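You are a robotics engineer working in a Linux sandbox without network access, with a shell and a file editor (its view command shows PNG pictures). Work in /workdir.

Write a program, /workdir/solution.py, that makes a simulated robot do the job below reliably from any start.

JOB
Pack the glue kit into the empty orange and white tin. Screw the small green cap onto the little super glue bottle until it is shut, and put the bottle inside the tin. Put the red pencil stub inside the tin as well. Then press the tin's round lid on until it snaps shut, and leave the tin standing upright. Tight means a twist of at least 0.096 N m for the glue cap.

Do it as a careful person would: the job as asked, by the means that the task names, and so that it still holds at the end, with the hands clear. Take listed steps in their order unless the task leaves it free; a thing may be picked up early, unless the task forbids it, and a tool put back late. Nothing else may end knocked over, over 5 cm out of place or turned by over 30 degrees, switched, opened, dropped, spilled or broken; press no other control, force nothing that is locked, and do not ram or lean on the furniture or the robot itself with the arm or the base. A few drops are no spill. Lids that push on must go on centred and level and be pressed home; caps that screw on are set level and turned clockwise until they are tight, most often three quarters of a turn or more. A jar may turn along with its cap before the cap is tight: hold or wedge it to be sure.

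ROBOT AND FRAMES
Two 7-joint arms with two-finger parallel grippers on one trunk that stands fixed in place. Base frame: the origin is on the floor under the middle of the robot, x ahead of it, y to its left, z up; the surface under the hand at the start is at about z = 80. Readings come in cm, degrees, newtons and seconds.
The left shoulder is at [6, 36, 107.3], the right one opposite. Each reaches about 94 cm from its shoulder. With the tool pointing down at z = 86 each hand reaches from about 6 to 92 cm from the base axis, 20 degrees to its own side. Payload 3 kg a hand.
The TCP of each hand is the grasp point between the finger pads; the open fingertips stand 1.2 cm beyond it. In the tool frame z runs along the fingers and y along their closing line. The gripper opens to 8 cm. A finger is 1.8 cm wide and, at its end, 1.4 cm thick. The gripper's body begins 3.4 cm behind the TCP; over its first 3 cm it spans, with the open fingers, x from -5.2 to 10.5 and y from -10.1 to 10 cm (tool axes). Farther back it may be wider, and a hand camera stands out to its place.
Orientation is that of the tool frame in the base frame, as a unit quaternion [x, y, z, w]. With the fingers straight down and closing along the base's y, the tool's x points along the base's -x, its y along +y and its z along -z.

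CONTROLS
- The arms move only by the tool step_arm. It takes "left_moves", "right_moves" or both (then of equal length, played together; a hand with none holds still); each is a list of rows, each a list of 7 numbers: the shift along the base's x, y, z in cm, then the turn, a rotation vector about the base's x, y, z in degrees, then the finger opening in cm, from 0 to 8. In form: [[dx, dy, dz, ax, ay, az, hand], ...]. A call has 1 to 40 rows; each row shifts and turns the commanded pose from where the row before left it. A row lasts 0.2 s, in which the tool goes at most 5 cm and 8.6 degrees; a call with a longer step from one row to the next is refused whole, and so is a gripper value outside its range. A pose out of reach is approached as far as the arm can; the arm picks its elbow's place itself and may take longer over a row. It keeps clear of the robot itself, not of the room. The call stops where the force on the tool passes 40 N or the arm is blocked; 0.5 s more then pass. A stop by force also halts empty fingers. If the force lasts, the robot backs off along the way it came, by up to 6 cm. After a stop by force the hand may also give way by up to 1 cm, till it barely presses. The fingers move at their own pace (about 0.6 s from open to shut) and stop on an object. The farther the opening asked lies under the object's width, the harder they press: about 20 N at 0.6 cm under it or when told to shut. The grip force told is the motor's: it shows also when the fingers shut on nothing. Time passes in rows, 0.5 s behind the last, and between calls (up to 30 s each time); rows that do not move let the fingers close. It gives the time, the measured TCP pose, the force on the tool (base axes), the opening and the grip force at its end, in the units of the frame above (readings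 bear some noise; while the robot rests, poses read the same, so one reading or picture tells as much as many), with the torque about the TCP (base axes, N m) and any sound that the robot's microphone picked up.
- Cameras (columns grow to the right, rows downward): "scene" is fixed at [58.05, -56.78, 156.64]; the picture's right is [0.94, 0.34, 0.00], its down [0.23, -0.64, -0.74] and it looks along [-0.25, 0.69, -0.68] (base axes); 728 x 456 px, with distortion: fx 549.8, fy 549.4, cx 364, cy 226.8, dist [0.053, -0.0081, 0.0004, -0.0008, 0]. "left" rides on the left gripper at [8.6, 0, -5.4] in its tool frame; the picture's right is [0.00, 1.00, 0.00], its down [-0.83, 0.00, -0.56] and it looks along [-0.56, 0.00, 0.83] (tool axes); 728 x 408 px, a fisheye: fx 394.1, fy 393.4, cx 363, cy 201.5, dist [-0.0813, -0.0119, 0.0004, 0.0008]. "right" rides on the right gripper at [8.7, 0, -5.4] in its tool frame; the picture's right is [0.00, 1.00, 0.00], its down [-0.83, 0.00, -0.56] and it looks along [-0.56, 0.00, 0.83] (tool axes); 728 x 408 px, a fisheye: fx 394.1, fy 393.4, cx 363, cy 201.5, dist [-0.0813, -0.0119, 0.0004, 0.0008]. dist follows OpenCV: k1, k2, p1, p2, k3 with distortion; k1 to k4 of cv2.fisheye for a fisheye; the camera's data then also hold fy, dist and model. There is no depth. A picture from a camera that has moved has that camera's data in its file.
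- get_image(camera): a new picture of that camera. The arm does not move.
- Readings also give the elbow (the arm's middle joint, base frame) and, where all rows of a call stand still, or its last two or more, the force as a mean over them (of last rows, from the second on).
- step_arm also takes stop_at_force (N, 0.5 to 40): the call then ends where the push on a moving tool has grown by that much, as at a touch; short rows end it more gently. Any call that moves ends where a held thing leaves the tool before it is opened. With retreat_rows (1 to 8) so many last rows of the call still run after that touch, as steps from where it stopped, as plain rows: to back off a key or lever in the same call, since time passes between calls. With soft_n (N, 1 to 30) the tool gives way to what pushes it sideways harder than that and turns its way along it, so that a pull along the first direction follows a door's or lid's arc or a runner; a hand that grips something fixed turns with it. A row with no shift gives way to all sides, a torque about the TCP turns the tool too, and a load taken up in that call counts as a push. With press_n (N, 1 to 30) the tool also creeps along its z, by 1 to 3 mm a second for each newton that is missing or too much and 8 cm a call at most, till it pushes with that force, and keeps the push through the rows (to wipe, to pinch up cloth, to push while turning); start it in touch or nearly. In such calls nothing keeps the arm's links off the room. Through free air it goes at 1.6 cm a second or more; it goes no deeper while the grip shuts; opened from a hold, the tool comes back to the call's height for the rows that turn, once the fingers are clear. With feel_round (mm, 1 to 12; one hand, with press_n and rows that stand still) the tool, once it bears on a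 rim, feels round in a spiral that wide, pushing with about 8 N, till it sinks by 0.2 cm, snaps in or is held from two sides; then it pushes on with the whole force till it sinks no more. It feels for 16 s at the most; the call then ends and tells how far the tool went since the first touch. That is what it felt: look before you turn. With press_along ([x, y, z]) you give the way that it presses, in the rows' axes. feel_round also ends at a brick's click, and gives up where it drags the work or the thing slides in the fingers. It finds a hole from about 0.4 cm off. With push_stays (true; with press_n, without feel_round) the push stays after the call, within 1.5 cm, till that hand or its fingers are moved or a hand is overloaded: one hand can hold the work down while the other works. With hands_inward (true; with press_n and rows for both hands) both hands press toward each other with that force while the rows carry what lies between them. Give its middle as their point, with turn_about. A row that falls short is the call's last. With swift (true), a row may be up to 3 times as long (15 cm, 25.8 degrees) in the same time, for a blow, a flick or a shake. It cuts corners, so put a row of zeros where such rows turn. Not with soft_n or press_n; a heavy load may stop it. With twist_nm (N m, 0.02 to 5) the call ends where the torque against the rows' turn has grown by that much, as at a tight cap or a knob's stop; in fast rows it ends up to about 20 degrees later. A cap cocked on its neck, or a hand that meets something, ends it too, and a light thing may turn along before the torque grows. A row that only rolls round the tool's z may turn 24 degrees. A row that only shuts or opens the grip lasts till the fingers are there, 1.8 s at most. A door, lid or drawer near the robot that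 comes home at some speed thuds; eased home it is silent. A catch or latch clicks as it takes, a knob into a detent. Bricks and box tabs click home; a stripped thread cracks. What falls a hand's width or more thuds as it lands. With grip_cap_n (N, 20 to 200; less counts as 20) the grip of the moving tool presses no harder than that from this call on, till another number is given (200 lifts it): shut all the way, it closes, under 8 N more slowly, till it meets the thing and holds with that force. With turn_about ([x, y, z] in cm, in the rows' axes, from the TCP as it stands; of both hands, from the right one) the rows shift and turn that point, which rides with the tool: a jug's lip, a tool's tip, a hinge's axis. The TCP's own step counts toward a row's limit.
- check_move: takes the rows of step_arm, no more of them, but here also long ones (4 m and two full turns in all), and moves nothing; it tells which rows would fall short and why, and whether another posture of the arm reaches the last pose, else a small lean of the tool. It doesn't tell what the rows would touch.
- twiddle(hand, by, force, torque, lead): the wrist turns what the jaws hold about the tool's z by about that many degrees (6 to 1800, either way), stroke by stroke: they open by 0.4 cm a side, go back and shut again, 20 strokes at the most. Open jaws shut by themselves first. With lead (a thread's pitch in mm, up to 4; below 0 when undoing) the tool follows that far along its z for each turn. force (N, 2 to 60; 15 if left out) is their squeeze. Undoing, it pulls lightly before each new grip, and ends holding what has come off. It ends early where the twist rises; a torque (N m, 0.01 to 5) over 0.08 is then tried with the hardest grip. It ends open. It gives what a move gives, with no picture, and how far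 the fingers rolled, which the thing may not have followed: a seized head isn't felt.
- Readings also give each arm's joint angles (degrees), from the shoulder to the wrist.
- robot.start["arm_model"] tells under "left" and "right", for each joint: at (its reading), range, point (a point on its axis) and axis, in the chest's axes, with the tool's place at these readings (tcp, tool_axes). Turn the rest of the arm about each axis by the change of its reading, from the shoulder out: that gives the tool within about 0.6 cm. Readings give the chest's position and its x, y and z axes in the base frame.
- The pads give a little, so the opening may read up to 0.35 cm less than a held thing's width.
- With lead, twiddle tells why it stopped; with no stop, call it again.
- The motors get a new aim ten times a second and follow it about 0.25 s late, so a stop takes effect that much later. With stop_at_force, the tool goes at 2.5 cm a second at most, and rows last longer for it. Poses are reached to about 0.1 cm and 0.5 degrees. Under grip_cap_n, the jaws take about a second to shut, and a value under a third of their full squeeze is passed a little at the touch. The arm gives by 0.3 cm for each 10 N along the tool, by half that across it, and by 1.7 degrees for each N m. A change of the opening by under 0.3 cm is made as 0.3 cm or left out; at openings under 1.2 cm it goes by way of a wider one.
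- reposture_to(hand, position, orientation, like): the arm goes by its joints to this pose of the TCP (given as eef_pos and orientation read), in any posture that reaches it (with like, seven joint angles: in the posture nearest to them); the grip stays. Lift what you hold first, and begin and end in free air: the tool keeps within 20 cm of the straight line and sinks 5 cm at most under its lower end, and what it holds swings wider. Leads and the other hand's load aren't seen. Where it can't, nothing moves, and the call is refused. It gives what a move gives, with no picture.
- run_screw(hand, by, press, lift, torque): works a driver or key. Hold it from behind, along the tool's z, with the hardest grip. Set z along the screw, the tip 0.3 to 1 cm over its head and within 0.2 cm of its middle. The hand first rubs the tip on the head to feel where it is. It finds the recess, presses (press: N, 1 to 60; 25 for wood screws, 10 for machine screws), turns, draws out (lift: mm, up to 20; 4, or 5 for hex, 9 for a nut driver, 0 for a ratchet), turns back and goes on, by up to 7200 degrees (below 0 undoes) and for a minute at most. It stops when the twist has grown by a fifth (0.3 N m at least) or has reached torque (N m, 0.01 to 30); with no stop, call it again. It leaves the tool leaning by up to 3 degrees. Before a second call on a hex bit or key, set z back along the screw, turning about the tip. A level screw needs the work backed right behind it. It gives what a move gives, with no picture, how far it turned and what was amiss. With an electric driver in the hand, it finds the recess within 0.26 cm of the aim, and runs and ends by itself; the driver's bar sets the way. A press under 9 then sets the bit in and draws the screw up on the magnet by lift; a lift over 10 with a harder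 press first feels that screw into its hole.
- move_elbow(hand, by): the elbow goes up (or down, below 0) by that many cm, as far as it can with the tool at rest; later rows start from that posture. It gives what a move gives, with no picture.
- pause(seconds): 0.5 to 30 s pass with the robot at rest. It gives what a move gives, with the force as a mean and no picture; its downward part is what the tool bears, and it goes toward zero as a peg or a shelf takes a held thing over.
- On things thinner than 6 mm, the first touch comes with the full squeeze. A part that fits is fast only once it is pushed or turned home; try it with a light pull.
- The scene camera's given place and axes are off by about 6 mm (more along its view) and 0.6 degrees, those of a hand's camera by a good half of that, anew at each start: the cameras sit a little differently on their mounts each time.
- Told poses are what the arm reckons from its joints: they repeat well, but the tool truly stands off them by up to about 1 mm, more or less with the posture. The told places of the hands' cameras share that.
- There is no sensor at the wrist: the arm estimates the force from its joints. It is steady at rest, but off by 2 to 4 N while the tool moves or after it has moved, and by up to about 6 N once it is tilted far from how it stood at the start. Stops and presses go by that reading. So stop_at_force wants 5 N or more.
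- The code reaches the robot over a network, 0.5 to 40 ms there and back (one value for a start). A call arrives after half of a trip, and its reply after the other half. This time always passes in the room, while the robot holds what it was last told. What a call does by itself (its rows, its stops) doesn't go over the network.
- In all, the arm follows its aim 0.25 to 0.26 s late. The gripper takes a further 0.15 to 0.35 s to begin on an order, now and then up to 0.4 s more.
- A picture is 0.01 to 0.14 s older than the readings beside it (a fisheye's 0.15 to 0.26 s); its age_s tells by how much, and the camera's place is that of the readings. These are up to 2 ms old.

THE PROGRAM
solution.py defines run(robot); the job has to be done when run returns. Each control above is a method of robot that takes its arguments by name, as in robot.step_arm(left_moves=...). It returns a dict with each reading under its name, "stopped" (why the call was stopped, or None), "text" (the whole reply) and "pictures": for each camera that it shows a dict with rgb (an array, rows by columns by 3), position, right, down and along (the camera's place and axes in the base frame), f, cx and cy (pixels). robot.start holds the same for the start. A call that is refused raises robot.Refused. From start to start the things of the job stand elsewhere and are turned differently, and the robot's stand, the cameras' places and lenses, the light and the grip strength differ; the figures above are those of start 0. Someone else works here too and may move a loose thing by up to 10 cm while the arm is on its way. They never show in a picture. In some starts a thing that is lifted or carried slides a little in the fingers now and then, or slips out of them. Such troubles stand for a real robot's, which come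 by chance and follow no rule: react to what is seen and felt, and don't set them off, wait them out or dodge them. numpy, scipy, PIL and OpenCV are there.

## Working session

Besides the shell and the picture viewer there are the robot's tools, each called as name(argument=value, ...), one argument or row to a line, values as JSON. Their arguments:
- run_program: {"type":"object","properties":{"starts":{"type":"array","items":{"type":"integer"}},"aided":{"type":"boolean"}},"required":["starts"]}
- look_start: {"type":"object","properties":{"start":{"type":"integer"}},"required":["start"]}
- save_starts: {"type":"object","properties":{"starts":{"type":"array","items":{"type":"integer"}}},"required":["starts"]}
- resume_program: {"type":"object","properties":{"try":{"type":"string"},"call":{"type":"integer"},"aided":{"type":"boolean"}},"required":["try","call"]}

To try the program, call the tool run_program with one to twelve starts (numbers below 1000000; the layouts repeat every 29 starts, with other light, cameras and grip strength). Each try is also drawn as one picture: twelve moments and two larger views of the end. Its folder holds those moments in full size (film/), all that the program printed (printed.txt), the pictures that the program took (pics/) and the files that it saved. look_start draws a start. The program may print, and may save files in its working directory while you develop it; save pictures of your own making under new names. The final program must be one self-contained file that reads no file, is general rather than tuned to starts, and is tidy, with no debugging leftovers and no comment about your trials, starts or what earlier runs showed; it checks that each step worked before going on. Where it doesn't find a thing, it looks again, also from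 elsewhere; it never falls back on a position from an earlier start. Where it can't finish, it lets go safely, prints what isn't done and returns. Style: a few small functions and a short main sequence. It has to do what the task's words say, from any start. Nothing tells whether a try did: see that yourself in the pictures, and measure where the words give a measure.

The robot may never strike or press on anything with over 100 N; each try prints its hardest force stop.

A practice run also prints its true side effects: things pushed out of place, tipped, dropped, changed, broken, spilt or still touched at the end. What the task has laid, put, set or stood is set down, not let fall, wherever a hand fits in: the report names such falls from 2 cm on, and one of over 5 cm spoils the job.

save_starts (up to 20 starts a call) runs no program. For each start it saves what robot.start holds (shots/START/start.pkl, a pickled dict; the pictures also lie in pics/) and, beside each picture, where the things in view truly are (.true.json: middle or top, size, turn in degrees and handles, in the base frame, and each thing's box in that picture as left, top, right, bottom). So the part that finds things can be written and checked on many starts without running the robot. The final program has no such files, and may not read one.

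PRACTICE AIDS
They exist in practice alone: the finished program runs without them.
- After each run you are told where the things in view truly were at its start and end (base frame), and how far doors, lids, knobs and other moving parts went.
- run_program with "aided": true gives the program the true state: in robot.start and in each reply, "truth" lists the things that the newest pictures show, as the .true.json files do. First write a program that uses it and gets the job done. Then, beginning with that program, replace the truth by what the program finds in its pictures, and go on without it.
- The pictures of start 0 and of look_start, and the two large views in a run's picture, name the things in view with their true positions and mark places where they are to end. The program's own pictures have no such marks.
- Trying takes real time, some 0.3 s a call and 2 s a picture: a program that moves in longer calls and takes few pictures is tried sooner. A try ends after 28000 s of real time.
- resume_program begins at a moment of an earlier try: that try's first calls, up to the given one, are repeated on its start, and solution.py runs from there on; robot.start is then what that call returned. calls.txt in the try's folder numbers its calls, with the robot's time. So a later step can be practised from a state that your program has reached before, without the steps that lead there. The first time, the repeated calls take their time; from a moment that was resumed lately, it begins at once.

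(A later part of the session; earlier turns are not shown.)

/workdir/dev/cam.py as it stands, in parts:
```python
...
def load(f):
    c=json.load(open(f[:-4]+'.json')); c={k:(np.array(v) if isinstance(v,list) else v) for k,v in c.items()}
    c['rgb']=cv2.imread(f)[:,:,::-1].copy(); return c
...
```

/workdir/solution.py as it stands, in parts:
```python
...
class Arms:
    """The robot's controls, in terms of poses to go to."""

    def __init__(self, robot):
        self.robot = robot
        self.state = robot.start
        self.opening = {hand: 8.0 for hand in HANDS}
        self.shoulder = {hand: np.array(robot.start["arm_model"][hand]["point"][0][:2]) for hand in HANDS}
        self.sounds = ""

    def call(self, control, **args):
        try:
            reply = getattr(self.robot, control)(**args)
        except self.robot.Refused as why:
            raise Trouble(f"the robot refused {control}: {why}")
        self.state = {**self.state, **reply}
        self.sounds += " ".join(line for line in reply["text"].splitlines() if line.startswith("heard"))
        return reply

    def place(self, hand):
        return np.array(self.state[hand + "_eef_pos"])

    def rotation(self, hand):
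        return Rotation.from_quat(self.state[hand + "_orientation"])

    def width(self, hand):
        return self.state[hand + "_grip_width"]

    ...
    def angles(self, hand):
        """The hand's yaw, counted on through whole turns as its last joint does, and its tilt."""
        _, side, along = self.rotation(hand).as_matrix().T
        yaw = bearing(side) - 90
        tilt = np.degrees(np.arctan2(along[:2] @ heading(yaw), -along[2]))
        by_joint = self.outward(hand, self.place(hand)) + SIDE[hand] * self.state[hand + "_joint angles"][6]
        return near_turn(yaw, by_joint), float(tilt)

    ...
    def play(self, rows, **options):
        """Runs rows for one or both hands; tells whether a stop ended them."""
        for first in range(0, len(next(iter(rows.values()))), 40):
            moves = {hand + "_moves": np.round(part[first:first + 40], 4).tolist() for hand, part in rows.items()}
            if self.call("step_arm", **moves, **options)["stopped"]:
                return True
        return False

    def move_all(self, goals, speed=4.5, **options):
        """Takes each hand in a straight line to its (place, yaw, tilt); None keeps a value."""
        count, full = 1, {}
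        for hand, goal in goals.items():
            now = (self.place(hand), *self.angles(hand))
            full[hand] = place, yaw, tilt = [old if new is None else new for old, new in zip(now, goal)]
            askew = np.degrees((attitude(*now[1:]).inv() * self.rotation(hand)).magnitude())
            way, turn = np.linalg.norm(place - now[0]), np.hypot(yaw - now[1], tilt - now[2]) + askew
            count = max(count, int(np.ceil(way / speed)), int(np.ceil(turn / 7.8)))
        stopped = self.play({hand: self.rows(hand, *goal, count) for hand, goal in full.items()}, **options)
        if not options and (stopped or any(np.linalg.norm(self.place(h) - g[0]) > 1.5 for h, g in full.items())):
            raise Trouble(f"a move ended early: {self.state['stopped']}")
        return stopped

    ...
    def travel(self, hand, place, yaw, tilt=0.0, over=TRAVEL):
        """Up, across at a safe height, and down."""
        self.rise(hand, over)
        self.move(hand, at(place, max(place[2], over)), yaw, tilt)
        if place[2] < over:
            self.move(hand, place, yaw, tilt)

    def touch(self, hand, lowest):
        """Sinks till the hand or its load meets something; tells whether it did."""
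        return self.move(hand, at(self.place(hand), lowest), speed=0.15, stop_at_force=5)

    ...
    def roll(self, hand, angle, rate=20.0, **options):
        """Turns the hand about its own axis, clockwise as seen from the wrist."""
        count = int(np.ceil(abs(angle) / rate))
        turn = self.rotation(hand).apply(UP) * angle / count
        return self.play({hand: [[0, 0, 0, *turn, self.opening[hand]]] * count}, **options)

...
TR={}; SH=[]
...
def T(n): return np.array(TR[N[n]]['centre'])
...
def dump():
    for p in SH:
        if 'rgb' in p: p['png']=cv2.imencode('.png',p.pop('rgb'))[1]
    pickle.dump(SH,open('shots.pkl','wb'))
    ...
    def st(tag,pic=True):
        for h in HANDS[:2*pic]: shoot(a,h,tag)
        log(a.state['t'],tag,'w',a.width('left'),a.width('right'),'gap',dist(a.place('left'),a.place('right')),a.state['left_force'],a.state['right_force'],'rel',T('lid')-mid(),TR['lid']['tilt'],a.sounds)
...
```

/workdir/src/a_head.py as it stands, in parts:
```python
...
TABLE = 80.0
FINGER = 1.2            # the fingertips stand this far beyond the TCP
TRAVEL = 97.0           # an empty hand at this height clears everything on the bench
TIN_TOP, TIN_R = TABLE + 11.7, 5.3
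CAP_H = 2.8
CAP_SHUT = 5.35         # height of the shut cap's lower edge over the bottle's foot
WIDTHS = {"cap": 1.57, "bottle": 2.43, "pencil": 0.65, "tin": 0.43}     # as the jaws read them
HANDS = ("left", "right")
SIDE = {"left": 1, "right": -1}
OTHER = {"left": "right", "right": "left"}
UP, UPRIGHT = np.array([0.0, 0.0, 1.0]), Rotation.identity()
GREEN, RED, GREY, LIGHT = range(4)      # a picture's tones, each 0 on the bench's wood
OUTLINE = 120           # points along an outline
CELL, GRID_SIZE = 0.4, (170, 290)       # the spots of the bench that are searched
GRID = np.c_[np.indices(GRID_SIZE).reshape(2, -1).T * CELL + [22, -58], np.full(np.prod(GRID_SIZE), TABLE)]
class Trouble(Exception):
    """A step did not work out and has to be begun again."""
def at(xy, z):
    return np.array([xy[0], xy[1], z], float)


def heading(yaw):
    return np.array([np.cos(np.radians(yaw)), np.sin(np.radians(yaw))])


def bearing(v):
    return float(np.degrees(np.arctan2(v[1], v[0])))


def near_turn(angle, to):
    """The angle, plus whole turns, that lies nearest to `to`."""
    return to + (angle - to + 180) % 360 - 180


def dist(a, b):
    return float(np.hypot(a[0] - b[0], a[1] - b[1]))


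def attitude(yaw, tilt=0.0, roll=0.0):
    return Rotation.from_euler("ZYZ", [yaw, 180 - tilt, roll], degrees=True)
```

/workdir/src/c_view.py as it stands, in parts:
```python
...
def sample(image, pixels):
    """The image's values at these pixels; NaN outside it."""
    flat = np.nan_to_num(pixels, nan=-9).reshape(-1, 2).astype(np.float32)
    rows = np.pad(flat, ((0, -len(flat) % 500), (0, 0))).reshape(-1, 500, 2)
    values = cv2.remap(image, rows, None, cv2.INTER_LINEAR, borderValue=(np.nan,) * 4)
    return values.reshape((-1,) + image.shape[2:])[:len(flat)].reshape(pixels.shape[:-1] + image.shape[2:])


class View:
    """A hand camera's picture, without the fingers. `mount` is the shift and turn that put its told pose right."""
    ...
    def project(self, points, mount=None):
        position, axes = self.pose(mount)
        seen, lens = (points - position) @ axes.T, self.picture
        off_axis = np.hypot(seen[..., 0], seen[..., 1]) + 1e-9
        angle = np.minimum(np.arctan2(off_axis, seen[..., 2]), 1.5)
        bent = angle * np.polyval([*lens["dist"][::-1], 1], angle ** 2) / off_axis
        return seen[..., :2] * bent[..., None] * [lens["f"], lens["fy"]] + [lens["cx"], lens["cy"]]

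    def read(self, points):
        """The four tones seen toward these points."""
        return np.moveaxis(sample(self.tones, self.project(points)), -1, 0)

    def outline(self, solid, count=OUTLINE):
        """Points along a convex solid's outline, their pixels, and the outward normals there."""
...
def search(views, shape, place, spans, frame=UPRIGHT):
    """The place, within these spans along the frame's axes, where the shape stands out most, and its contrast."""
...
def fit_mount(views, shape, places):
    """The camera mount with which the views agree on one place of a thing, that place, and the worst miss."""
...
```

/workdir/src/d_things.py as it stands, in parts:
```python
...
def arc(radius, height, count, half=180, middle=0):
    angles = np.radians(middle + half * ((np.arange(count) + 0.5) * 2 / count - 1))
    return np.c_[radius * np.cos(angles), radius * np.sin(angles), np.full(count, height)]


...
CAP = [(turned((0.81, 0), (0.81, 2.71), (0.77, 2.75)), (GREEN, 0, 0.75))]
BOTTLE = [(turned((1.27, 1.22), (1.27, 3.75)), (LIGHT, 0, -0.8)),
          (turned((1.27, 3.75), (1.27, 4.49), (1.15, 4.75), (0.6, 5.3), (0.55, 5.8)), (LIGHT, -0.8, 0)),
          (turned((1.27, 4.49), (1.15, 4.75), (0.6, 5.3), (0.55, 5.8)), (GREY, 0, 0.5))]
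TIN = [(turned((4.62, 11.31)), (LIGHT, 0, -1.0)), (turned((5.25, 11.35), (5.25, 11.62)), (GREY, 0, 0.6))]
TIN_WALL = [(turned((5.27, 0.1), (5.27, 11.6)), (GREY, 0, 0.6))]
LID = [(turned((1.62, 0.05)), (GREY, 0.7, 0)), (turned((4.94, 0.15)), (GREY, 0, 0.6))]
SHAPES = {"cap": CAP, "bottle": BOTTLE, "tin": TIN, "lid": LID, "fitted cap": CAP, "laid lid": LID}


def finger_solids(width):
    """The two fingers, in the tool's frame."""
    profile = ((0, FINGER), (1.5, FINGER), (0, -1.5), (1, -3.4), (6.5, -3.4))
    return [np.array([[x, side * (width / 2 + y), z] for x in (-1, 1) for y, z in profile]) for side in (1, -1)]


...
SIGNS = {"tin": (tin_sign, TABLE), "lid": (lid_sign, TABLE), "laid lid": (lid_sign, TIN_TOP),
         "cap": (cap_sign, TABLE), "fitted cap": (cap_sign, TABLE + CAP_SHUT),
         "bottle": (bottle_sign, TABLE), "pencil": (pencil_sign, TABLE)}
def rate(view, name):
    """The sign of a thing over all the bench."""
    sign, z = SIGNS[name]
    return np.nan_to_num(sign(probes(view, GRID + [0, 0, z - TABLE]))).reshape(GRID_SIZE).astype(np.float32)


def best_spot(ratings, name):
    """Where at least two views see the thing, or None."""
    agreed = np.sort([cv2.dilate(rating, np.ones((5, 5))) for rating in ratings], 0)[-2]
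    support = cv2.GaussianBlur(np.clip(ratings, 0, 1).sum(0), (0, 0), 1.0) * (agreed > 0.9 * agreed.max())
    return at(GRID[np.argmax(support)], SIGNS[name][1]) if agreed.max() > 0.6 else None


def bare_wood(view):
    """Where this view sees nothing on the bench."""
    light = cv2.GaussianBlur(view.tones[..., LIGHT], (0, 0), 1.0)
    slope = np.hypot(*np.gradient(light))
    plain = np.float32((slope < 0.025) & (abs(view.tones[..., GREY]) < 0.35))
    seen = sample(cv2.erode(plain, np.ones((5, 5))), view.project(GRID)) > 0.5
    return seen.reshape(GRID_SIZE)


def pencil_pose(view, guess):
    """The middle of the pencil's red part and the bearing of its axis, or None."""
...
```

View /tmp/m.png

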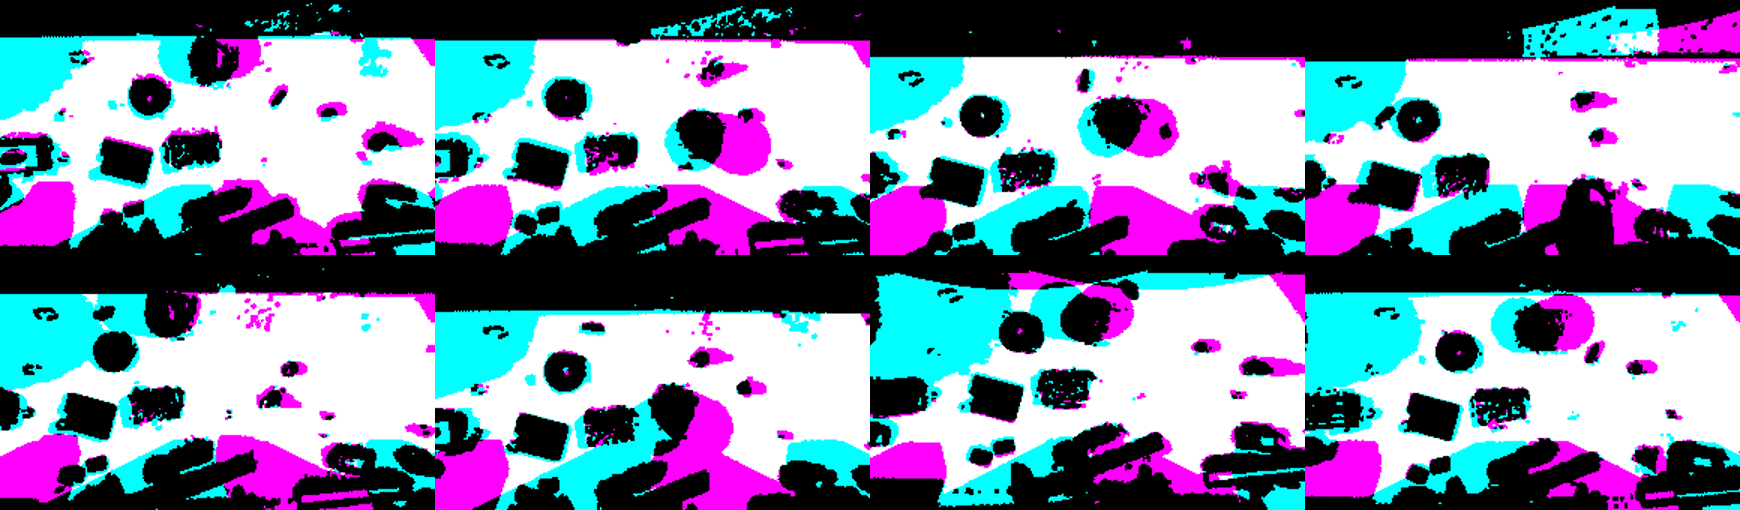

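```bash
cd /workdir; cat > src/b_arms.py <<'E'


# ---------------------------------------------------------------- the arms

class Arms:
    """The robot's controls, in terms of poses to go to."""

    def __init__(self, robot):
        self.robot = robot
        self.state = robot.start
        self.opening = {hand: 8.0 for hand in HANDS}
        self.load = {hand: None for hand in HANDS}
        self.shoulder = {hand: np.array(robot.start["arm_model"][hand]["point"][0][:2]) for hand in HANDS}
        self.sounds = ""

    def call(self, control, **args):
        try:
            reply = getattr(self.robot, control)(**args)
        except self.robot.Refused as why:
            raise Trouble(f"the robot refused {control}: {why}")
        self.state = {**self.state, **reply}
        self.sounds += " ".join(line for line in reply["text"].splitlines() if line.startswith("heard"))
        return reply

    def place(self, hand):
        return np.array(self.state[hand + "_eef_pos"])

    def rotation(self, hand):
        return Rotation.from_quat(self.state[hand + "_orientation"])

    def width(self, hand):
        return self.state[hand + "_grip_width"]

    def outward(self, hand, xy):
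        return bearing(np.subtract(xy[:2], self.shoulder[hand]))

    def angles(self, hand):
        """The hand's yaw, counted on through whole turns as its last joint does, and its tilt."""
        _, side, along = self.rotation(hand).as_matrix().T
        yaw = bearing(side) - 90
        tilt = np.degrees(np.arctan2(along @ heading(yaw), -along[2]))
        by_joint = self.outward(hand, self.place(hand)) + SIDE[hand] * self.state[hand + "_joint angles"][6]
        return near_turn(yaw, by_joint), float(tilt)

    def wrist_yaws(self, hand, xy, yaws):
        """Those of the yaws that the wrist can take at this place, the easiest first."""
        middle = self.outward(hand, xy) - SIDE[hand] * 45
        yaws = sorted((near_turn(yaw, middle) for yaw in yaws), key=lambda yaw: abs(yaw - middle))
        return [yaw for yaw in yaws if abs(yaw - middle) <= 145]

    def spare_reach(self, hand, xy):
        return min(dist(xy, self.shoulder[hand]) - 29, 78 - dist(xy, self.shoulder[hand]))

    def rows(self, hand, place, yaw, tilt, count):
        yaw0, tilt0 = self.angles(hand)
        shift, last, rows = (place - self.place(hand)) / count, self.rotation(hand), []
        askew = (attitude(yaw0, tilt0).inv() * last).as_rotvec()
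        for share in np.arange(1, count + 1) / count:
            now = attitude(yaw0 + share * (yaw - yaw0), tilt0 + share * (tilt - tilt0))
            now = now * Rotation.from_rotvec(askew * (1 - share))
            rows.append([*shift, *(now * last.inv()).as_rotvec(degrees=True), self.opening[hand]])
            last = now
        return rows

    def play(self, rows, **options):
        """Runs rows for one or both hands; tells whether a stop that was asked for ended them."""
        for first in range(0, len(next(iter(rows.values()))), 40):
            moves = {hand + "_moves": np.round(part[first:first + 40], 4).tolist() for hand, part in rows.items()}
            stopped = self.call("step_arm", **moves, **options)["stopped"]
            if stopped and "stop_at_force" not in options:
                raise Trouble(f"a move ended early: {stopped}")
            if stopped:
                return True
        return False

    def move_all(self, goals, speed=4.5, **options):
        """Takes each hand in a straight line to its (place, yaw, tilt); None keeps a value."""
        count, full = 1, {}
        for hand, goal in goals.items():
            now = (self.place(hand), *self.angles(hand))
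            full[hand] = place, yaw, tilt = [old if new is None else new for old, new in zip(now, goal)]
            askew = np.degrees((attitude(*now[1:]).inv() * self.rotation(hand)).magnitude())
            way, turn = np.linalg.norm(place - now[0]), np.hypot(yaw - now[1], tilt - now[2]) + askew
            count = max(count, int(np.ceil(way / speed)), int(np.ceil(turn / 7.8)))
        stopped = self.play({hand: self.rows(hand, *goal, count) for hand, goal in full.items()}, **options)
        if not stopped and any(np.linalg.norm(self.place(hand) - goal[0]) > 1.5 for hand, goal in full.items()):
            raise Trouble("a place is out of reach")
        return stopped

    def move(self, hand, place=None, yaw=None, tilt=None, speed=4.5, **options):
        return self.move_all({hand: (place, yaw, tilt)}, speed, **options)

    def shift(self, shifts, speed):
        """Moves hands on from where they were last sent, so that a squeeze between them stays."""
        count = int(np.ceil(max(np.linalg.norm(way) for way in shifts.values()) / speed + 1e-6))
        self.play({hand: [[*way / count, 0, 0, 0, self.opening[hand]]] * count for hand, way in shifts.items()})

    def settle(self, hand, place, yaw):
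        """Goes a short way and takes out what is left of the error, with the hand upright."""
        for _ in range(4):
            if np.linalg.norm(self.place(hand) - place) > 0.03:
                self.move(hand, place, yaw, 0.0, speed=0.8)

    def rise(self, hand, z, speed=4.5):
        if self.place(hand)[2] < z - 0.3:
            self.move(hand, at(self.place(hand), z), speed=speed)

    def travel(self, hand, place, yaw, tilt=0.0, over=TRAVEL):
        """Up, across at a safe height, and down."""
        self.rise(hand, over)
        self.move(hand, at(place, max(place[2], over)), yaw, tilt)
        if place[2] < over:
            self.move(hand, place, yaw, tilt)

    def sink(self, hand, place, yaw=None):
        """Goes down through what should be free air."""
        if self.move(hand, place, yaw, speed=0.5, stop_at_force=10):
            raise Trouble("something is in the hand's way")

    def touch(self, hand, lowest):
        """Sinks till the hand or its load meets something; tells whether it did."""
        return self.move(hand, at(self.place(hand), lowest), speed=0.15, stop_at_force=5)

    def grip(self, hand, opening, **options):
        self.opening[hand], self.load[hand] = opening, None
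        self.play({hand: [[0, 0, 0, 0, 0, 0, opening]]}, **options)

    def take(self, hand, name, force=200):
        self.grip(hand, 0, grip_cap_n=force)
        self.load[hand] = name
        self.check_hold(hand)

    def holds(self, hand):
        return self.load[hand] is not None and abs(self.width(hand) - WIDTHS[self.load[hand]]) < 0.25

    def check_hold(self, hand):
        if not self.holds(hand):
            raise Trouble(f"the {self.load[hand]} is not in the fingers")

    def roll(self, hand, angle, rate=20.0, **options):
        """Turns the hand about its own axis, clockwise as seen from the wrist."""
        count = int(np.ceil(abs(angle) / rate))
        turn = self.rotation(hand).apply(UP) * angle / count
        self.play({hand: [[0, 0, 0, *turn, self.opening[hand]]] * count}, **options)

    def park(self, hand):
        spot = np.array([40.0, SIDE[hand] * 48, 114.0])
        if np.linalg.norm(self.place(hand) - spot) > 1:
            self.rise(hand, TRAVEL + 5)
            self.move(hand, spot, 0.0, 0.0)
E
python3 - <<'E'
s=open('/workdir/src/a_head.py').read()
s=s.replace("return np.array([np.cos(np.radians(yaw)), np.sin(np.radians(yaw))])","return np.array([np.cos(np.radians(yaw)), np.sin(np.radians(yaw)), 0.0])")
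s=s.replace('''def attitude(yaw, tilt=0.0, roll=0.0):
    return Rotation.from_euler("ZYZ", [yaw, 180 - tilt, roll], degrees=True)
''','''def attitude(yaw, tilt=0.0):
    return Rotation.from_euler("ZY", [yaw, 180 - tilt], degrees=True)
''').rstrip()+'\n'
s=s.replace("UP, UPRIGHT = np.array([0.0, 0.0, 1.0]), Rotation.identity()\n","UP, UPRIGHT = np.array([0.0, 0.0, 1.0]), Rotation.identity()\nFLIP = Rotation.from_euler(\"y\", 180, degrees=True)      # from a tool's frame to that of a thing hanging in it\n")
open('/workdir/src/a_head.py','w').write(s)
s=open('/workdir/src/d_things.py').read()
s=s.replace('''SHAPES = {"cap": CAP, "bottle": BOTTLE, "tin": TIN, "lid": LID, "fitted cap": CAP, "laid lid": LID}
''','''CAPPED = [(CAP[0][0] + CAP_SHUT * UP, CAP[0][1]), BOTTLE[0]]
SHAPES = {"cap": (CAP, 0.4), "fitted cap": (CAP, 0.3), "bottle": (BOTTLE, 0.2),      # with the least contrast
          "tin": (TIN, 0.13), "lid": (LID, 0.3), "laid lid": (LID, 0.35)}
''')
a=s.index('def best_spot'); b=s.index('def bare_wood')
s=s[:a]+'''def best_spot(ratings):
    """The spot that the views favour, and their summed rating of it: 0 unless two of them are sure."""
    widened = np.sort([cv2.dilate(rating, np.ones((5, 5))) for rating in ratings], 0).clip(0, 1)
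    support = widened.sum(0) * (widened[-2] > 0.6)
    peak = cv2.GaussianBlur(np.clip(ratings, 0, 1).sum(0), (0, 0), 1.0) * (support >= 0.9 * support.max())
    return GRID[np.argmax(peak)], support.max()


'''+s[b:]
s=s.replace('''    seen = sample(cv2.erode(plain, np.ones((5, 5))), view.project(GRID)) > 0.5
    return seen.reshape(GRID_SIZE)
''','''    return sample(cv2.erode(plain, np.ones((5, 5))), view.project(GRID)).reshape(GRID_SIZE) > 0.5
''')
open('/workdir/src/d_things.py','w').write(s)
E
cat > src/e_bench.py <<'E'


# ---------------------------------------------------------------- finding the things

STATIONS = ((53, 19, 121), (44, 33, 119), (65, 16, 116), (40, 15, 113), (58, 40, 114))
RIVALS = (("cap", "fitted cap"), ("lid", "laid lid"))


class Bench(Arms):
    """The arms with their cameras, and what they have found out."""

    def __init__(self, robot):
        super().__init__(robot)
        self.mounts = {hand: np.zeros(6) for hand in HANDS}
        self.where = {}         # the middle of each thing's foot
        self.pencil_yaw = 0.0
        self.bare = None        # the spots of GRID on which nothing lies
        self.tight = False

    def look(self, hand):
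        self.call("pause", seconds=0.5)     # a picture is older than its pose, so the hand has to be at rest
        picture = self.call("get_image", camera=hand)["pictures"][hand]
        fingers = [self.rotation(hand).apply(solid) + self.place(hand) for solid in finger_solids(self.width(hand))]
        return View(picture, self.mounts[hand], fingers)

    def survey(self, names, enough):
        """Looks over the bench for these things, from more and more places till `enough` of them are found."""
        views, ratings = [], {name: [] for name in names}
        for hand in HANDS:
            self.rise(hand, TRAVEL + 5)
            self.opening[hand] = 8.0
        for x, y, z in STATIONS:
            self.move_all({hand: (np.array([x, SIDE[hand] * y, z], float), 0.0, -22.0) for hand in HANDS})
            views += [self.look(hand) for hand in HANDS]
            for name in names:
                ratings[name] += [rate(view, name) for view in views[-2:]]
            self.take_stock(views, ratings)
            if len(views) > 2 and enough(self.where):
                return
        raise Trouble("not seen on the bench: " + ", ".join(name for name in names if name not in self.where))

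    def take_stock(self, views, ratings):
        found = {name: best_spot(ratings[name]) for name in ratings}
        for pair in RIVALS:
            if all(name in found for name in pair):
                del found[min(pair, key=lambda name: found[name][1])]
        self.where = {name: at(spot, SIGNS[name][1]) for name, (spot, support) in found.items() if support > 0}
        self.bare = np.any([bare_wood(view) for view in views], 0)
        if "pencil" in self.where:
            nearest = sorted(views, key=lambda view: dist(view.pose()[0], self.where["pencil"]))
            poses = filter(None, (pencil_pose(view, self.where["pencil"]) for view in nearest))
            self.pencil_yaw = next(poses, (None, self.pencil_yaw))[1]

    def room(self, but=None):
        """Gives a measure of how far places are from the bench's edge and from all things on it but one."""
        taken = np.uint8(~self.bare)
        if but:
            taken[np.hypot(*(GRID - self.where[but]).T[:2]).reshape(GRID_SIZE) < 7.5] = 0
        taken = cv2.morphologyEx(cv2.morphologyEx(taken, cv2.MORPH_CLOSE, np.ones((3, 3))), cv2.MORPH_OPEN, np.ones((5, 5)))
        for name in self.where.keys() - {but}:
            taken[np.hypot(*(GRID - self.where[name]).T[:2]).reshape(GRID_SIZE) < RADII[name]] = 1
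        gaps = cv2.distanceTransform(1 - np.pad(taken, 1, constant_values=1), cv2.DIST_L2, 5)[1:-1, 1:-1] * CELL
        return lambda places: np.nan_to_num(sample(gaps, ((places - GRID[0]) / CELL)[..., 1::-1]))

    def sight(self, views, name, span):
        """Where these views show a thing, within the span of where it was."""
        if name == "pencil":
            pose = pencil_pose(views[0], self.where[name])
            if pose:
                self.pencil_yaw = pose[1]
                return pose[0]
        else:
            shape, least = SHAPES[name]
            place, contrast = search(views, shape, self.where[name], (span, span, 0))
            if contrast > least:
                return fit(views, shape, place)[0]
        raise Trouble(f"the {name} is not where it was")

    def aim(self, hand, name, z, yaw, aside=0.0, span=2.5, within=0.25):
        """Brings the hand over a thing and follows it till a look finds it where it was expected."""
        for _ in range(4):
            expected = self.where[name]
            goal = at(expected + aside, z)
            if dist(self.place(hand), goal) > 3 or abs(self.angles(hand)[0] - yaw) > 20:
                self.travel(hand, at(goal, max(z, TRAVEL - 3)), yaw, over=max(z, TRAVEL))
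            if self.place(hand)[2] > z + 0.5:
                self.move(hand, at(goal, self.place(hand)[2]), yaw, 0.0)
                self.sink(hand, goal, yaw)
            self.move(hand, goal, yaw, 0.0, speed=1.0)
            view = self.look(hand)
            self.where[name] = self.sight([view], name, span)
            if dist(self.where[name], expected) < within:
                return view
        raise Trouble(f"the {name} does not stay in place")

    def look_round(self, hand, name):
        views = []
        for turn, aside in ((45, 5), (-45, -5), (-135, 0)):
            yaw = self.outward(hand, self.where[name]) + SIDE[hand] * turn
            self.travel(hand, at(self.where[name] + aside * heading(yaw + 90), TRAVEL - 2), yaw, over=TRAVEL - 2)
            views.append(self.look(hand))
        return views

    def calibrate(self, hand, name, views):
        """Puts the camera's mount right by views of one thing from several sides."""
        places = [self.sight([view], name, 3.0) for view in views]
        mount, place, miss = fit_mount(views, SHAPES[name][0], places)
        if miss > 1.0 or np.abs(mount).max() > 2.5:
            raise Trouble(f"the views of the {name} do not agree")
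        self.mounts[hand][:], self.where[name] = mount, place

    def in_tin(self, hand, tone):
        """Looks straight down into the tin; tells whether something of this tone lies in it."""
        self.opening[hand] = 8.0
        self.travel(hand, at(self.where["tin"] + 4.75 * heading(0), TRAVEL + 1), 0.0, -30.0)
        view = self.look(hand)
        self.where["tin"] = self.sight([view], "tin", 2.5)
        mouth = np.zeros(view.rgb.shape[:2], np.uint8)
        cv2.fillPoly(mouth, [np.int32(view.outline(arc(4.3, 11.3, 36) + self.where["tin"])[1])], 1)
        return np.sum(view.tones[mouth > 0, tone] > 0.5) > 60
E
cat > src/f_job.py <<'E'


# ---------------------------------------------------------------- room to work in

# The boxes of a hand: from and to along its heading, half the width, and the height over the TCP.
HAND_BOXES = ((-2.2, 2.2, 10.3, 3.3), (-3.2, 3.2, 10.3, 5.0), (0, 5.4, 1.8, 4.4), (-11.1, 0, 2.5, 4.9), (-1, 1, 4.5, -FINGER))
LID_REACH = 11.6        # from the lid's middle to each open hand beside it


def clearance(place, yaw, thing, radius, top):
    """How far an upright hand at this pose stays from a standing cylinder."""
    ahead, aside = (thing - place) @ heading(yaw), abs((thing - place) @ heading(yaw + 90))
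    return min(np.hypot(max(back - ahead, ahead - front, 0), max(aside - half, 0))
               for back, front, half, height in HAND_BOXES if place[2] + height < top + 0.4) - radius


def tin_margin(bench, tin, name):
    """By how much a tin standing there would leave the hands room for this thing."""
    place = bench.where[name]
    if name == "pencil":
        return max(clearance(place, bench.pencil_yaw + turn, tin, TIN_R, TIN_TOP) for turn in (0, 180)) - 1.0
    if name == "lid":
        return min(clearance(place + heading(yaw) * LID_REACH, 0, tin, TIN_R, TIN_TOP) for yaw in (90, -90)) - 1.0
    return dist(tin, place) - (12.5 if name == "cap" else 16.5)


def tin_suits(bench, tin, names, margin):
    reach = min(bench.spare_reach(hand, tin + heading(90) * SIDE[hand] * 8) for hand in HANDS)
    return reach > margin and all(tin_margin(bench, tin, name) > margin for name in names if name in bench.where)


def make_room(bench, needed, later=()):
    """Moves the tin if it is out of reach or stands in the way of the things needed now."""
    tin = bench.where["tin"]
    if tin_suits(bench, tin, needed, 0):
        return
    room = bench.room(but="tin")
    spots = GRID.reshape(*GRID_SIZE, 3)[::3, ::3].reshape(-1, 3)
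    ways = tin + np.linspace(0, 1, 40)[:, None, None] * (spots - tin)
    spots = spots[(room(spots) > 7) & (room(ways).min(0) > min(6.3, room(tin[None])[0] - 0.3))]
    for names in ((*needed, *later), needed):
        for spot in sorted(spots, key=lambda spot: dist(spot, tin)):
            if tin_suits(bench, spot, names, 2.0):
                return move_tin(bench, spot)
    raise Trouble("there is no free place for the tin")


def move_tin(bench, goal):
    """Carries the tin by its rim, just over the bench."""
    def ease(choice):
        return min(bench.spare_reach(choice[0], place + 5 * heading(choice[1])) for place in (bench.where["tin"], goal))

    hand, side = max(((hand, side) for hand in HANDS for side in range(0, 360, 30)), key=ease)
    rim = 5.0 * heading(side)
    yaw = bench.wrist_yaws(hand, bench.where["tin"] + rim, (side - 90, side + 90))[0]
    bench.park(OTHER[hand])
    bench.opening[hand] = 4.0
    bench.aim(hand, "tin", TIN_TOP + 6, yaw, rim, within=1.0)
    bench.aim(hand, "tin", TIN_TOP + 2, yaw, rim, within=0.4)
    bench.sink(hand, at(bench.where["tin"] + rim, TIN_TOP - 0.3))
    bench.take(hand, "tin")
    bench.rise(hand, TIN_TOP + 0.4, speed=0.5)
    bench.move(hand, at(goal + rim, TIN_TOP + 0.4), yaw, speed=1.2)
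    bench.check_hold(hand)
    bench.move(hand, at(goal + rim, TIN_TOP - 0.3), speed=0.3, stop_at_force=8)
    bench.grip(hand, 4.0)
    bench.rise(hand, TIN_TOP + 6)
    bench.where["tin"] = goal
    bench.where["tin"] = bench.sight([bench.look(hand)], "tin", 2.5)


# ---------------------------------------------------------------- the glue

GRIP_DEPTH = 0.5        # of the TCP under the cap's top
NOZZLE_TOP, COLLAR_TOP = TABLE + 7.8, TABLE + 5.8
STOW_SIDE = -45.0       # the bottle stands on this side of the tin's middle, the pencil goes opposite


def take_cap(bench):
    """Picks up the loose cap with the left hand; gives the middle of its lower edge in the tool's frame."""
    z = TABLE + CAP_H - GRIP_DEPTH
    bench.opening["left"] = 4.0
    views = bench.look_round("left", "cap")
    bench.calibrate("left", "cap", views)
    cap, tin, bottle = (bench.where[name] for name in ("cap", "tin", "bottle"))
    nearby = ((tin, TIN_R, TIN_TOP), (bottle, 1.3, TABLE + 5), (bottle, 0.5, NOZZLE_TOP))
    yaw = max(bench.wrist_yaws("left", cap, range(0, 360, 10)),
              key=lambda yaw: min(3, *(clearance(at(cap, z), yaw, *thing) for thing in nearby)))
    views += [bench.aim("left", "cap", height, yaw, span=span) for height, span in ((z + 3.2, 1.5), (z, 0.7))]
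    bench.calibrate("left", "cap", views)
    bench.settle("left", at(bench.where["cap"], z), yaw)
    bench.take("left", "cap")
    cap = bench.sight([bench.look("left")], "cap", 0.5)
    return bench.rotation("left").inv().apply(cap - bench.place("left"))


def held_cap(bench, view, edge):
    """Where the held cap's lower edge is now; it may have slid down the fingers since `edge` was taken."""
    bench.check_hold("left")
    turn = bench.rotation("left")
    place, contrast = search([view], CAP, bench.place("left") + turn.apply(edge), (0, 0.3, 1.6), turn * FLIP)
    if contrast < 0.15:
        raise Trouble("the cap sits askew in the fingers")
    return fit([view], CAP, place, (0.03, 0.2, 0.5, 0, 0), turn * FLIP)[0]


def start_cap(bench, edge):
    """Sets the held cap on the neck, till the bottle comes along when it is lifted, and gives it half a turn."""
    yaw = bench.outward("left", bench.where["bottle"]) + 85
    view = bench.aim("left", "bottle", NOZZLE_TOP + 2 + edge[2], yaw)

    def line_up(view, height, ahead=0.0):
        bench.where["bottle"] = bench.sight([view], "bottle", 0.8)
        way = at(bench.where["bottle"], height) + ahead * heading(yaw) - held_cap(bench, view, edge)
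        goal = bench.place("left") + way
        bench.settle("left", at(goal, bench.place("left")[2]), yaw)
        bench.settle("left", goal, yaw)

    line_up(view, NOZZLE_TOP + 0.4)
    line_up(bench.look("left"), COLLAR_TOP + 0.8)
    view = bench.look("left")
    for ahead in (0, 0.07, -0.07, 0.14, -0.14, 0.21, -0.21, 0.28, -0.28):
        line_up(view, COLLAR_TOP + 0.3, ahead)
        bench.touch("left", bench.place("left")[2] - 1.2)
        seated = bench.place("left")
        bench.move("left", seated + 1.2 * UP, speed=0.5)
        view = bench.look("left")
        if search([view], BOTTLE, bench.where["bottle"] + 0.6 * UP, (0, 0, 1.0))[0][2] > TABLE + 0.6:
            bench.move("left", seated, speed=0.3, stop_at_force=8)
            bench.roll("left", 200, 12, press_n=6)
            return
    raise Trouble("the cap does not go onto the neck")


def take_bottle(bench):
    """Picks up the standing bottle by its cap."""
    z = TABLE + CAP_SHUT + CAP_H - GRIP_DEPTH
    yaw = bench.outward("left", bench.where["fitted cap"])
    bench.opening["left"] = 4.0
    for height, span in ((z + 6, 2.5), (z + 2.5, 1.0)):
        bench.aim("left", "fitted cap", height, yaw, span=span)
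    bench.sink("left", at(bench.where["fitted cap"], z))
    bench.take("left", "cap")


def hanging_bottle(bench, views, drop=CAP_SHUT + CAP_H - GRIP_DEPTH):
    """The foot and the frame of the capped bottle, which is about in line with the left hand."""
    frame = bench.rotation("left") * FLIP
    foot, contrast = search(views, CAPPED, bench.place("left") - frame.apply(drop * UP), (0, 0.5, 1.6), frame)
    foot, frame = fit(views, CAPPED, foot, (0.3, 0.3, 0.5, 3, 3), frame)
    if search(views, CAPPED[1:], foot, (0.5, 0.5, 0), frame)[1] < 0.1:
        raise Trouble("the bottle does not hang from its cap")
    return foot, frame


def meeting_place(bench):
    """A place that both hands reach, near the left one and well away from the tin's mouth."""
    start, tin = bench.place("left"), bench.where["tin"]
    def worth(spot):
        gap = min(dist(start + share * (spot - start), tin) for share in np.linspace(0, 1, 12))
        return min(gap, 10) + min(dist(spot - 3 * heading(90), tin), 15) - 0.1 * dist(spot, start)

    return max((np.array([x, y, 102.0]) for x in range(45, 59, 2) for y in range(-6, 25, 2)), key=worth)


def face_cap(bench):
    """Lines the open left hand up with the cap of the bottle in the right one, rolled back for a stroke."""
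    views = [bench.look("left")]
    bench.roll("left", -80)
    views.append(bench.look("left"))
    foot, frame = hanging_bottle(bench, views)
    axis = frame.apply(UP)
    way = foot + axis * (CAP_SHUT + CAP_H - GRIP_DEPTH) - bench.place("left")
    turn = np.degrees(np.cross(bench.rotation("left").apply(UP), -axis))
    bench.play({"left": [[*way / 4, *turn / 4, bench.opening["left"]]] * 4})


def tighten(bench):
    """The right hand holds the bottle while the left one turns the cap till it slips in the fingers."""
    spot = meeting_place(bench)
    down, across = attitude(-90, 45).apply(UP), attitude(90, 45).apply(UP)
    standby = spot + 5.3 * down - 10 * across
    bench.opening["right"] = 7.0
    bench.move_all({"left": (spot, -90.0, 45.0), "right": (standby, 90.0, 45.0)})
    foot, frame = hanging_bottle(bench, [bench.look("left")])
    bench.check_hold("left")
    bench.move("right", foot + frame.apply(2.3 * UP), speed=2)
    bench.take("right", "bottle")
    bench.grip("left", 3.5)
    face_cap(bench)
    for stroke in range(6):
        bench.take("left", "cap", force=28)
        bench.roll("left", 170, 12)
        twist = {hand: np.array(bench.state[hand + "_ft_torque"]) for hand in HANDS}
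        bench.grip("left", 3.5)
        bench.check_hold("right")
        twist = [(twist[hand] - bench.state[hand + "_ft_torque"]) @ down for hand in HANDS]
        note("twist", stroke, twist)
        bench.tight = stroke >= 2 and twist[1] > TIGHT
        if bench.tight or stroke == 5:
            break
        bench.roll("left", -170)
    bench.tight = True
    bench.roll("left", -90)
    bench.take("left", "cap")
    bench.grip("right", 7.0)
    bench.move("right", standby)
    bench.move("left", spot, STOW_SIDE, 0.0)
    bench.park("right")


def stow_bottle(bench):
    aside = heading(STOW_SIDE)
    bench.aim("left", "tin", TIN_TOP + 10.5, STOW_SIDE, aside)
    view = bench.aim("left", "tin", TIN_TOP + 4, STOW_SIDE, aside, within=0.4)
    drop = bench.place("left")[2] - hanging_bottle(bench, [view])[0][2]
    lowest = max(TIN_TOP - 3.2, TABLE + 0.3 + drop)
    bench.sink("left", at(bench.where["tin"] + aside, lowest + 0.6))
    bench.touch("left", lowest)
    bench.grip("left", 2.2)
    bench.rise("left", TRAVEL + 1)


def pack_glue(bench):
    def complete(found):
        return "tin" in found and (bench.tight or "fitted cap" in found or {"cap", "bottle"} <= found.keys())

    bench.survey(("tin", "cap", "fitted cap", "bottle", "pencil", "lid"), complete)
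    if bench.tight and bench.in_tin("left", GREEN):
        return
    capped = "fitted cap" in bench.where
    make_room(bench, ("fitted cap",) if capped else ("cap", "bottle"), ("pencil", "lid"))
    bench.park("right")
    if capped:
        take_bottle(bench)
    else:
        start_cap(bench, take_cap(bench))
    bench.rise("left", TIN_TOP + 10.3, speed=3)
    if not bench.tight:
        tighten(bench)
    stow_bottle(bench)
    if not bench.in_tin("left", GREEN):
        raise Trouble("the bottle is not seen in the tin")


# ---------------------------------------------------------------- the pencil

def take_pencil(bench, hand):
    def yaw():
        pencil = bench.where["pencil"]
        yaws = bench.wrist_yaws(hand, pencil, (bench.pencil_yaw, bench.pencil_yaw + 180))
        return max(yaws, key=lambda yaw: min(2, clearance(pencil, yaw, bench.where["tin"], TIN_R, TIN_TOP)))

    bench.opening[hand] = 3.0
    bench.aim(hand, "pencil", TRAVEL - 3, yaw(), within=1.0)
    if clearance(bench.where["pencil"], yaw(), bench.where["tin"], TIN_R, TIN_TOP) < 0.3:
        raise Trouble("the pencil lies too near the tin")
    bench.aim(hand, "pencil", TABLE + 3.5, yaw(), within=0.4)
    bench.sink(hand, at(bench.where["pencil"], TABLE + FINGER + 0.5), yaw())
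    bench.touch(hand, TABLE + FINGER - 0.5)
    bench.shift({hand: 0.05 * UP}, 1.0)
    bench.take(hand, "pencil")


def pack_pencil(bench):
    bench.survey(("tin", "pencil", "lid"), lambda found: {"tin", "pencil"} <= found.keys())
    make_room(bench, ("pencil",), ("lid",))
    hand = max(HANDS, key=lambda hand: min(bench.spare_reach(hand, bench.where[name]) for name in ("pencil", "tin")))
    bench.park(OTHER[hand])
    take_pencil(bench, hand)
    aside = -0.9 * heading(STOW_SIDE)
    yaw = bench.wrist_yaws(hand, bench.where["tin"], (STOW_SIDE + 90, STOW_SIDE - 90))[0]
    bench.aim(hand, "tin", TIN_TOP + 3, yaw, aside, within=0.4)
    bench.check_hold(hand)
    bench.sink(hand, at(bench.where["tin"] + aside, TIN_TOP - 1.8))
    bench.check_hold(hand)
    bench.grip(hand, 1.6)
    bench.in_tin(hand, RED)


# ---------------------------------------------------------------- the lid

LID_GRIP = 20.55        # between the two TCPs, when the backs of the open fingers squeeze the lid


def beside(bench, middle, z, reach, **options):
    """Takes the two hands to either side of a place."""
    bench.move_all({hand: (at(middle, z) + heading(90) * SIDE[hand] * reach, 0.0, 0.0) for hand in HANDS}, **options)


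def between(bench):
    return (bench.place("left") + bench.place("right")) / 2


def carry(bench, goal, speed):
    bench.shift({hand: goal - between(bench) for hand in HANDS}, speed)


def take_lid(bench):
    """The lid is wider than a hand opens, so it is squeezed between the two hands."""
    bench.move("right", at(bench.where["lid"], TRAVEL + 3) - 14 * heading(90), 0.0)
    beside(bench, bench.where["lid"], TRAVEL + 3, 14)
    beside(bench, bench.where["lid"], TRAVEL - 3, LID_REACH)
    beside(bench, bench.where["lid"], TABLE + 3, LID_REACH, speed=0.5, stop_at_force=10)
    if between(bench)[2] > TABLE + 3.5:
        raise Trouble("something is in the hands' way")
    bench.where["lid"] = bench.sight([bench.look("right")], "lid", 0.8)
    beside(bench, bench.where["lid"], TABLE + FINGER + 0.6, LID_REACH, speed=1)
    for hand in HANDS:
        bench.touch(hand, TABLE + FINGER - 0.6)
    bench.shift({hand: 0.04 * UP for hand in HANDS}, 1.0)
    inward = (dist(bench.place("left"), bench.place("right")) - LID_GRIP) / 2
    bench.shift({hand: -SIDE[hand] * inward * heading(90) for hand in HANDS}, 0.17)


def release_lid(bench):
    bench.shift({hand: 2.0 * SIDE[hand] * heading(90) for hand in HANDS}, 0.4)
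    beside(bench, between(bench), TRAVEL + 3, 14)


def lay_lid(bench):
    make_room(bench, ("lid",))
    bench.park("left")
    bench.opening = {hand: 8.0 for hand in HANDS}
    bench.calibrate("right", "lid", bench.look_round("right", "lid"))
    bench.aim("right", "tin", TIN_TOP + 7, 0.0)
    bench.aim("right", "lid", TRAVEL - 3, 0.0)
    take_lid(bench)
    home = between(bench)
    try:
        carry(bench, at(home, TIN_TOP + 4), 1.5)
        carry(bench, at(bench.where["tin"], TIN_TOP + 4), 1.5)
        views = [bench.look(hand) for hand in HANDS]
        lid, contrast = search(views, LID, between(bench) - FINGER * UP, (1.5, 1.5, 0))
        if contrast < 0.3:
            raise Trouble("the lid is not between the hands")
        lid, tin = fit(views, LID, lid, (1, 1, 0.3, 0, 0))[0], bench.sight(views, "tin", 1.5)
        note("lid over", lid - between(bench), tin - bench.where["tin"])
    except Trouble:
        carry(bench, at(home, between(bench)[2]), 1.5)
        carry(bench, home + 0.1 * UP, 1.0)
        release_lid(bench)
        raise
    goal = between(bench) + at(tin, TIN_TOP + 0.2) - lid
    carry(bench, goal + 0.7 * UP, 1.0)
    carry(bench, goal, 0.25)
    release_lid(bench)
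    bench.where["tin"], bench.where["laid lid"] = tin, at(tin, TIN_TOP)


def lid_offset(bench, hand):
    """How far the lid lies off the tin's middle, by two views across each other."""
    views = [bench.aim(hand, "laid lid", TIN_TOP + 7, yaw, within=1.0) for yaw in (-SIDE[hand] * 90.0, 0.0)]
    lid = bench.where["laid lid"] = bench.sight(views, "laid lid", 1.0)
    tin = fit(views, TIN_WALL, search(views, TIN_WALL, at(lid, TABLE), (1.5, 1.5, 0))[0])[0]
    return (lid - tin) * [1, 1, 0]


def nudge_lid(bench, hand, offset):
    """Pushes the lid's edge toward the tin's middle with the shut fingers."""
    yaw, outward = bench.wrist_yaws(hand, bench.where["laid lid"], (bearing(offset), bearing(offset) + 180))[0], heading(bearing(offset))
    contact = at(bench.where["laid lid"] + 6.15 * outward, TIN_TOP + FINGER + 0.1)
    bench.travel(hand, contact + outward + 2 * UP, yaw)
    bench.sink(hand, contact + outward)
    bench.move(hand, contact - offset, speed=0.2)
    bench.move(hand, contact + outward, speed=1)


def press_lid(bench):
    hand = max(HANDS, key=lambda hand: bench.spare_reach(hand, bench.where["laid lid"]))
    bench.park(OTHER[hand])
    bench.opening[hand] = 0.0
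    for allowed in (0.25, 0.2, 0.15, 0.12, 0.12):
        offset = lid_offset(bench, hand)
        note("lid offset", offset)
        if np.linalg.norm(offset) > allowed:
            nudge_lid(bench, hand, offset)
            continue
        bench.move(hand, at(bench.where["laid lid"], TIN_TOP + FINGER + 0.9), speed=2)
        bench.sounds = ""
        bench.move(hand, at(bench.where["laid lid"], TIN_TOP + FINGER - 0.7), speed=0.05, stop_at_force=26)
        bench.rise(hand, TRAVEL)
        if "snap" in bench.sounds:
            return
    raise Trouble("the lid does not snap shut")


def shut_tin(bench):
    bench.survey(("tin", "lid", "laid lid"), lambda found: "laid lid" in found or {"tin", "lid"} <= found.keys())
    if "laid lid" not in bench.where:
        lay_lid(bench)
    press_lid(bench)


# ---------------------------------------------------------------- the job

def ready_right_camera(bench):
    bench.survey(("lid",), lambda found: "lid" in found)
    bench.park("left")
    bench.calibrate("right", "lid", bench.look_round("right", "lid"))


def set_down(bench, hand):
    """Puts what the hand holds on a free part of the bench."""
    if bench.load[hand] != "tin":
        start, spots = bench.place(hand), GRID[bench.room()(GRID) > 4]
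        spots = [spot for spot in spots[::7] if bench.spare_reach(hand, spot) > 6 and dist(spot, bench.where["tin"]) > 26]
        spot = min(spots, key=lambda spot: dist(spot, start))
        bench.travel(hand, at(spot, TIN_TOP - 1), bench.outward(hand, spot), over=TIN_TOP + 10.5)
    bench.move(hand, at(bench.place(hand), TABLE + 0.5), speed=0.3, stop_at_force=5)
    bench.grip(hand, 4.0)


def let_go(bench):
    """Frees the hands after a trouble, without dropping anything."""
    if all(bench.holds(hand) for hand in HANDS):
        bench.grip("right", 7.0)
    for hand in HANDS:
        if not bench.holds(hand) and bench.opening[hand] == 0:
            bench.grip(hand, bench.width(hand) + 1.0)
    for hand in sorted(HANDS, key=bench.holds):
        along = bench.rotation(hand).apply(UP)
        if bench.load[hand] != "tin" and bench.place(hand)[2] < TIN_TOP + 13:
            bench.shift({hand: along * (TIN_TOP + 13 - bench.place(hand)[2]) / min(along[2], -0.7)}, 3.0)
        if bench.holds(hand):
            set_down(bench, hand)
        bench.park(hand)


def attempt(bench, step, tries=8):
    """Does a step, and begins it afresh after a trouble; gives the last trouble if it never worked."""
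    for _ in range(tries):
        try:
            return step(bench)
        except Trouble as trouble:
            last = trouble
            note("TROUBLE", trouble)
        try:
            let_go(bench)
        except Trouble as trouble:
            note("TROUBLE in let_go", trouble)
    return last


STEPS = ((ready_right_camera, None), (pack_glue, "the glue is not capped and in the tin"),
         (pack_pencil, "the pencil is not in the tin"), (shut_tin, "the tin is not shut"))


def run(robot):
    bench = Bench(robot)
    for done, (step, _) in enumerate(STEPS):
        trouble = attempt(bench, step)
        if trouble:
            print(f"Stopped because {trouble}. Not done:", "; ".join(lack for _, lack in STEPS[done:] if lack))
            return
    for hand in HANDS:
        bench.park(hand)
E
python3 - <<'E'
s=open('/workdir/src/a_head.py').read()
s=s.replace('HANDS = (','''RADII = {"cap": 0.8, "fitted cap": 1.3, "bottle": 1.3, "pencil": 2.5, "tin": TIN_R, "lid": 5.3, "laid lid": TIN_R}
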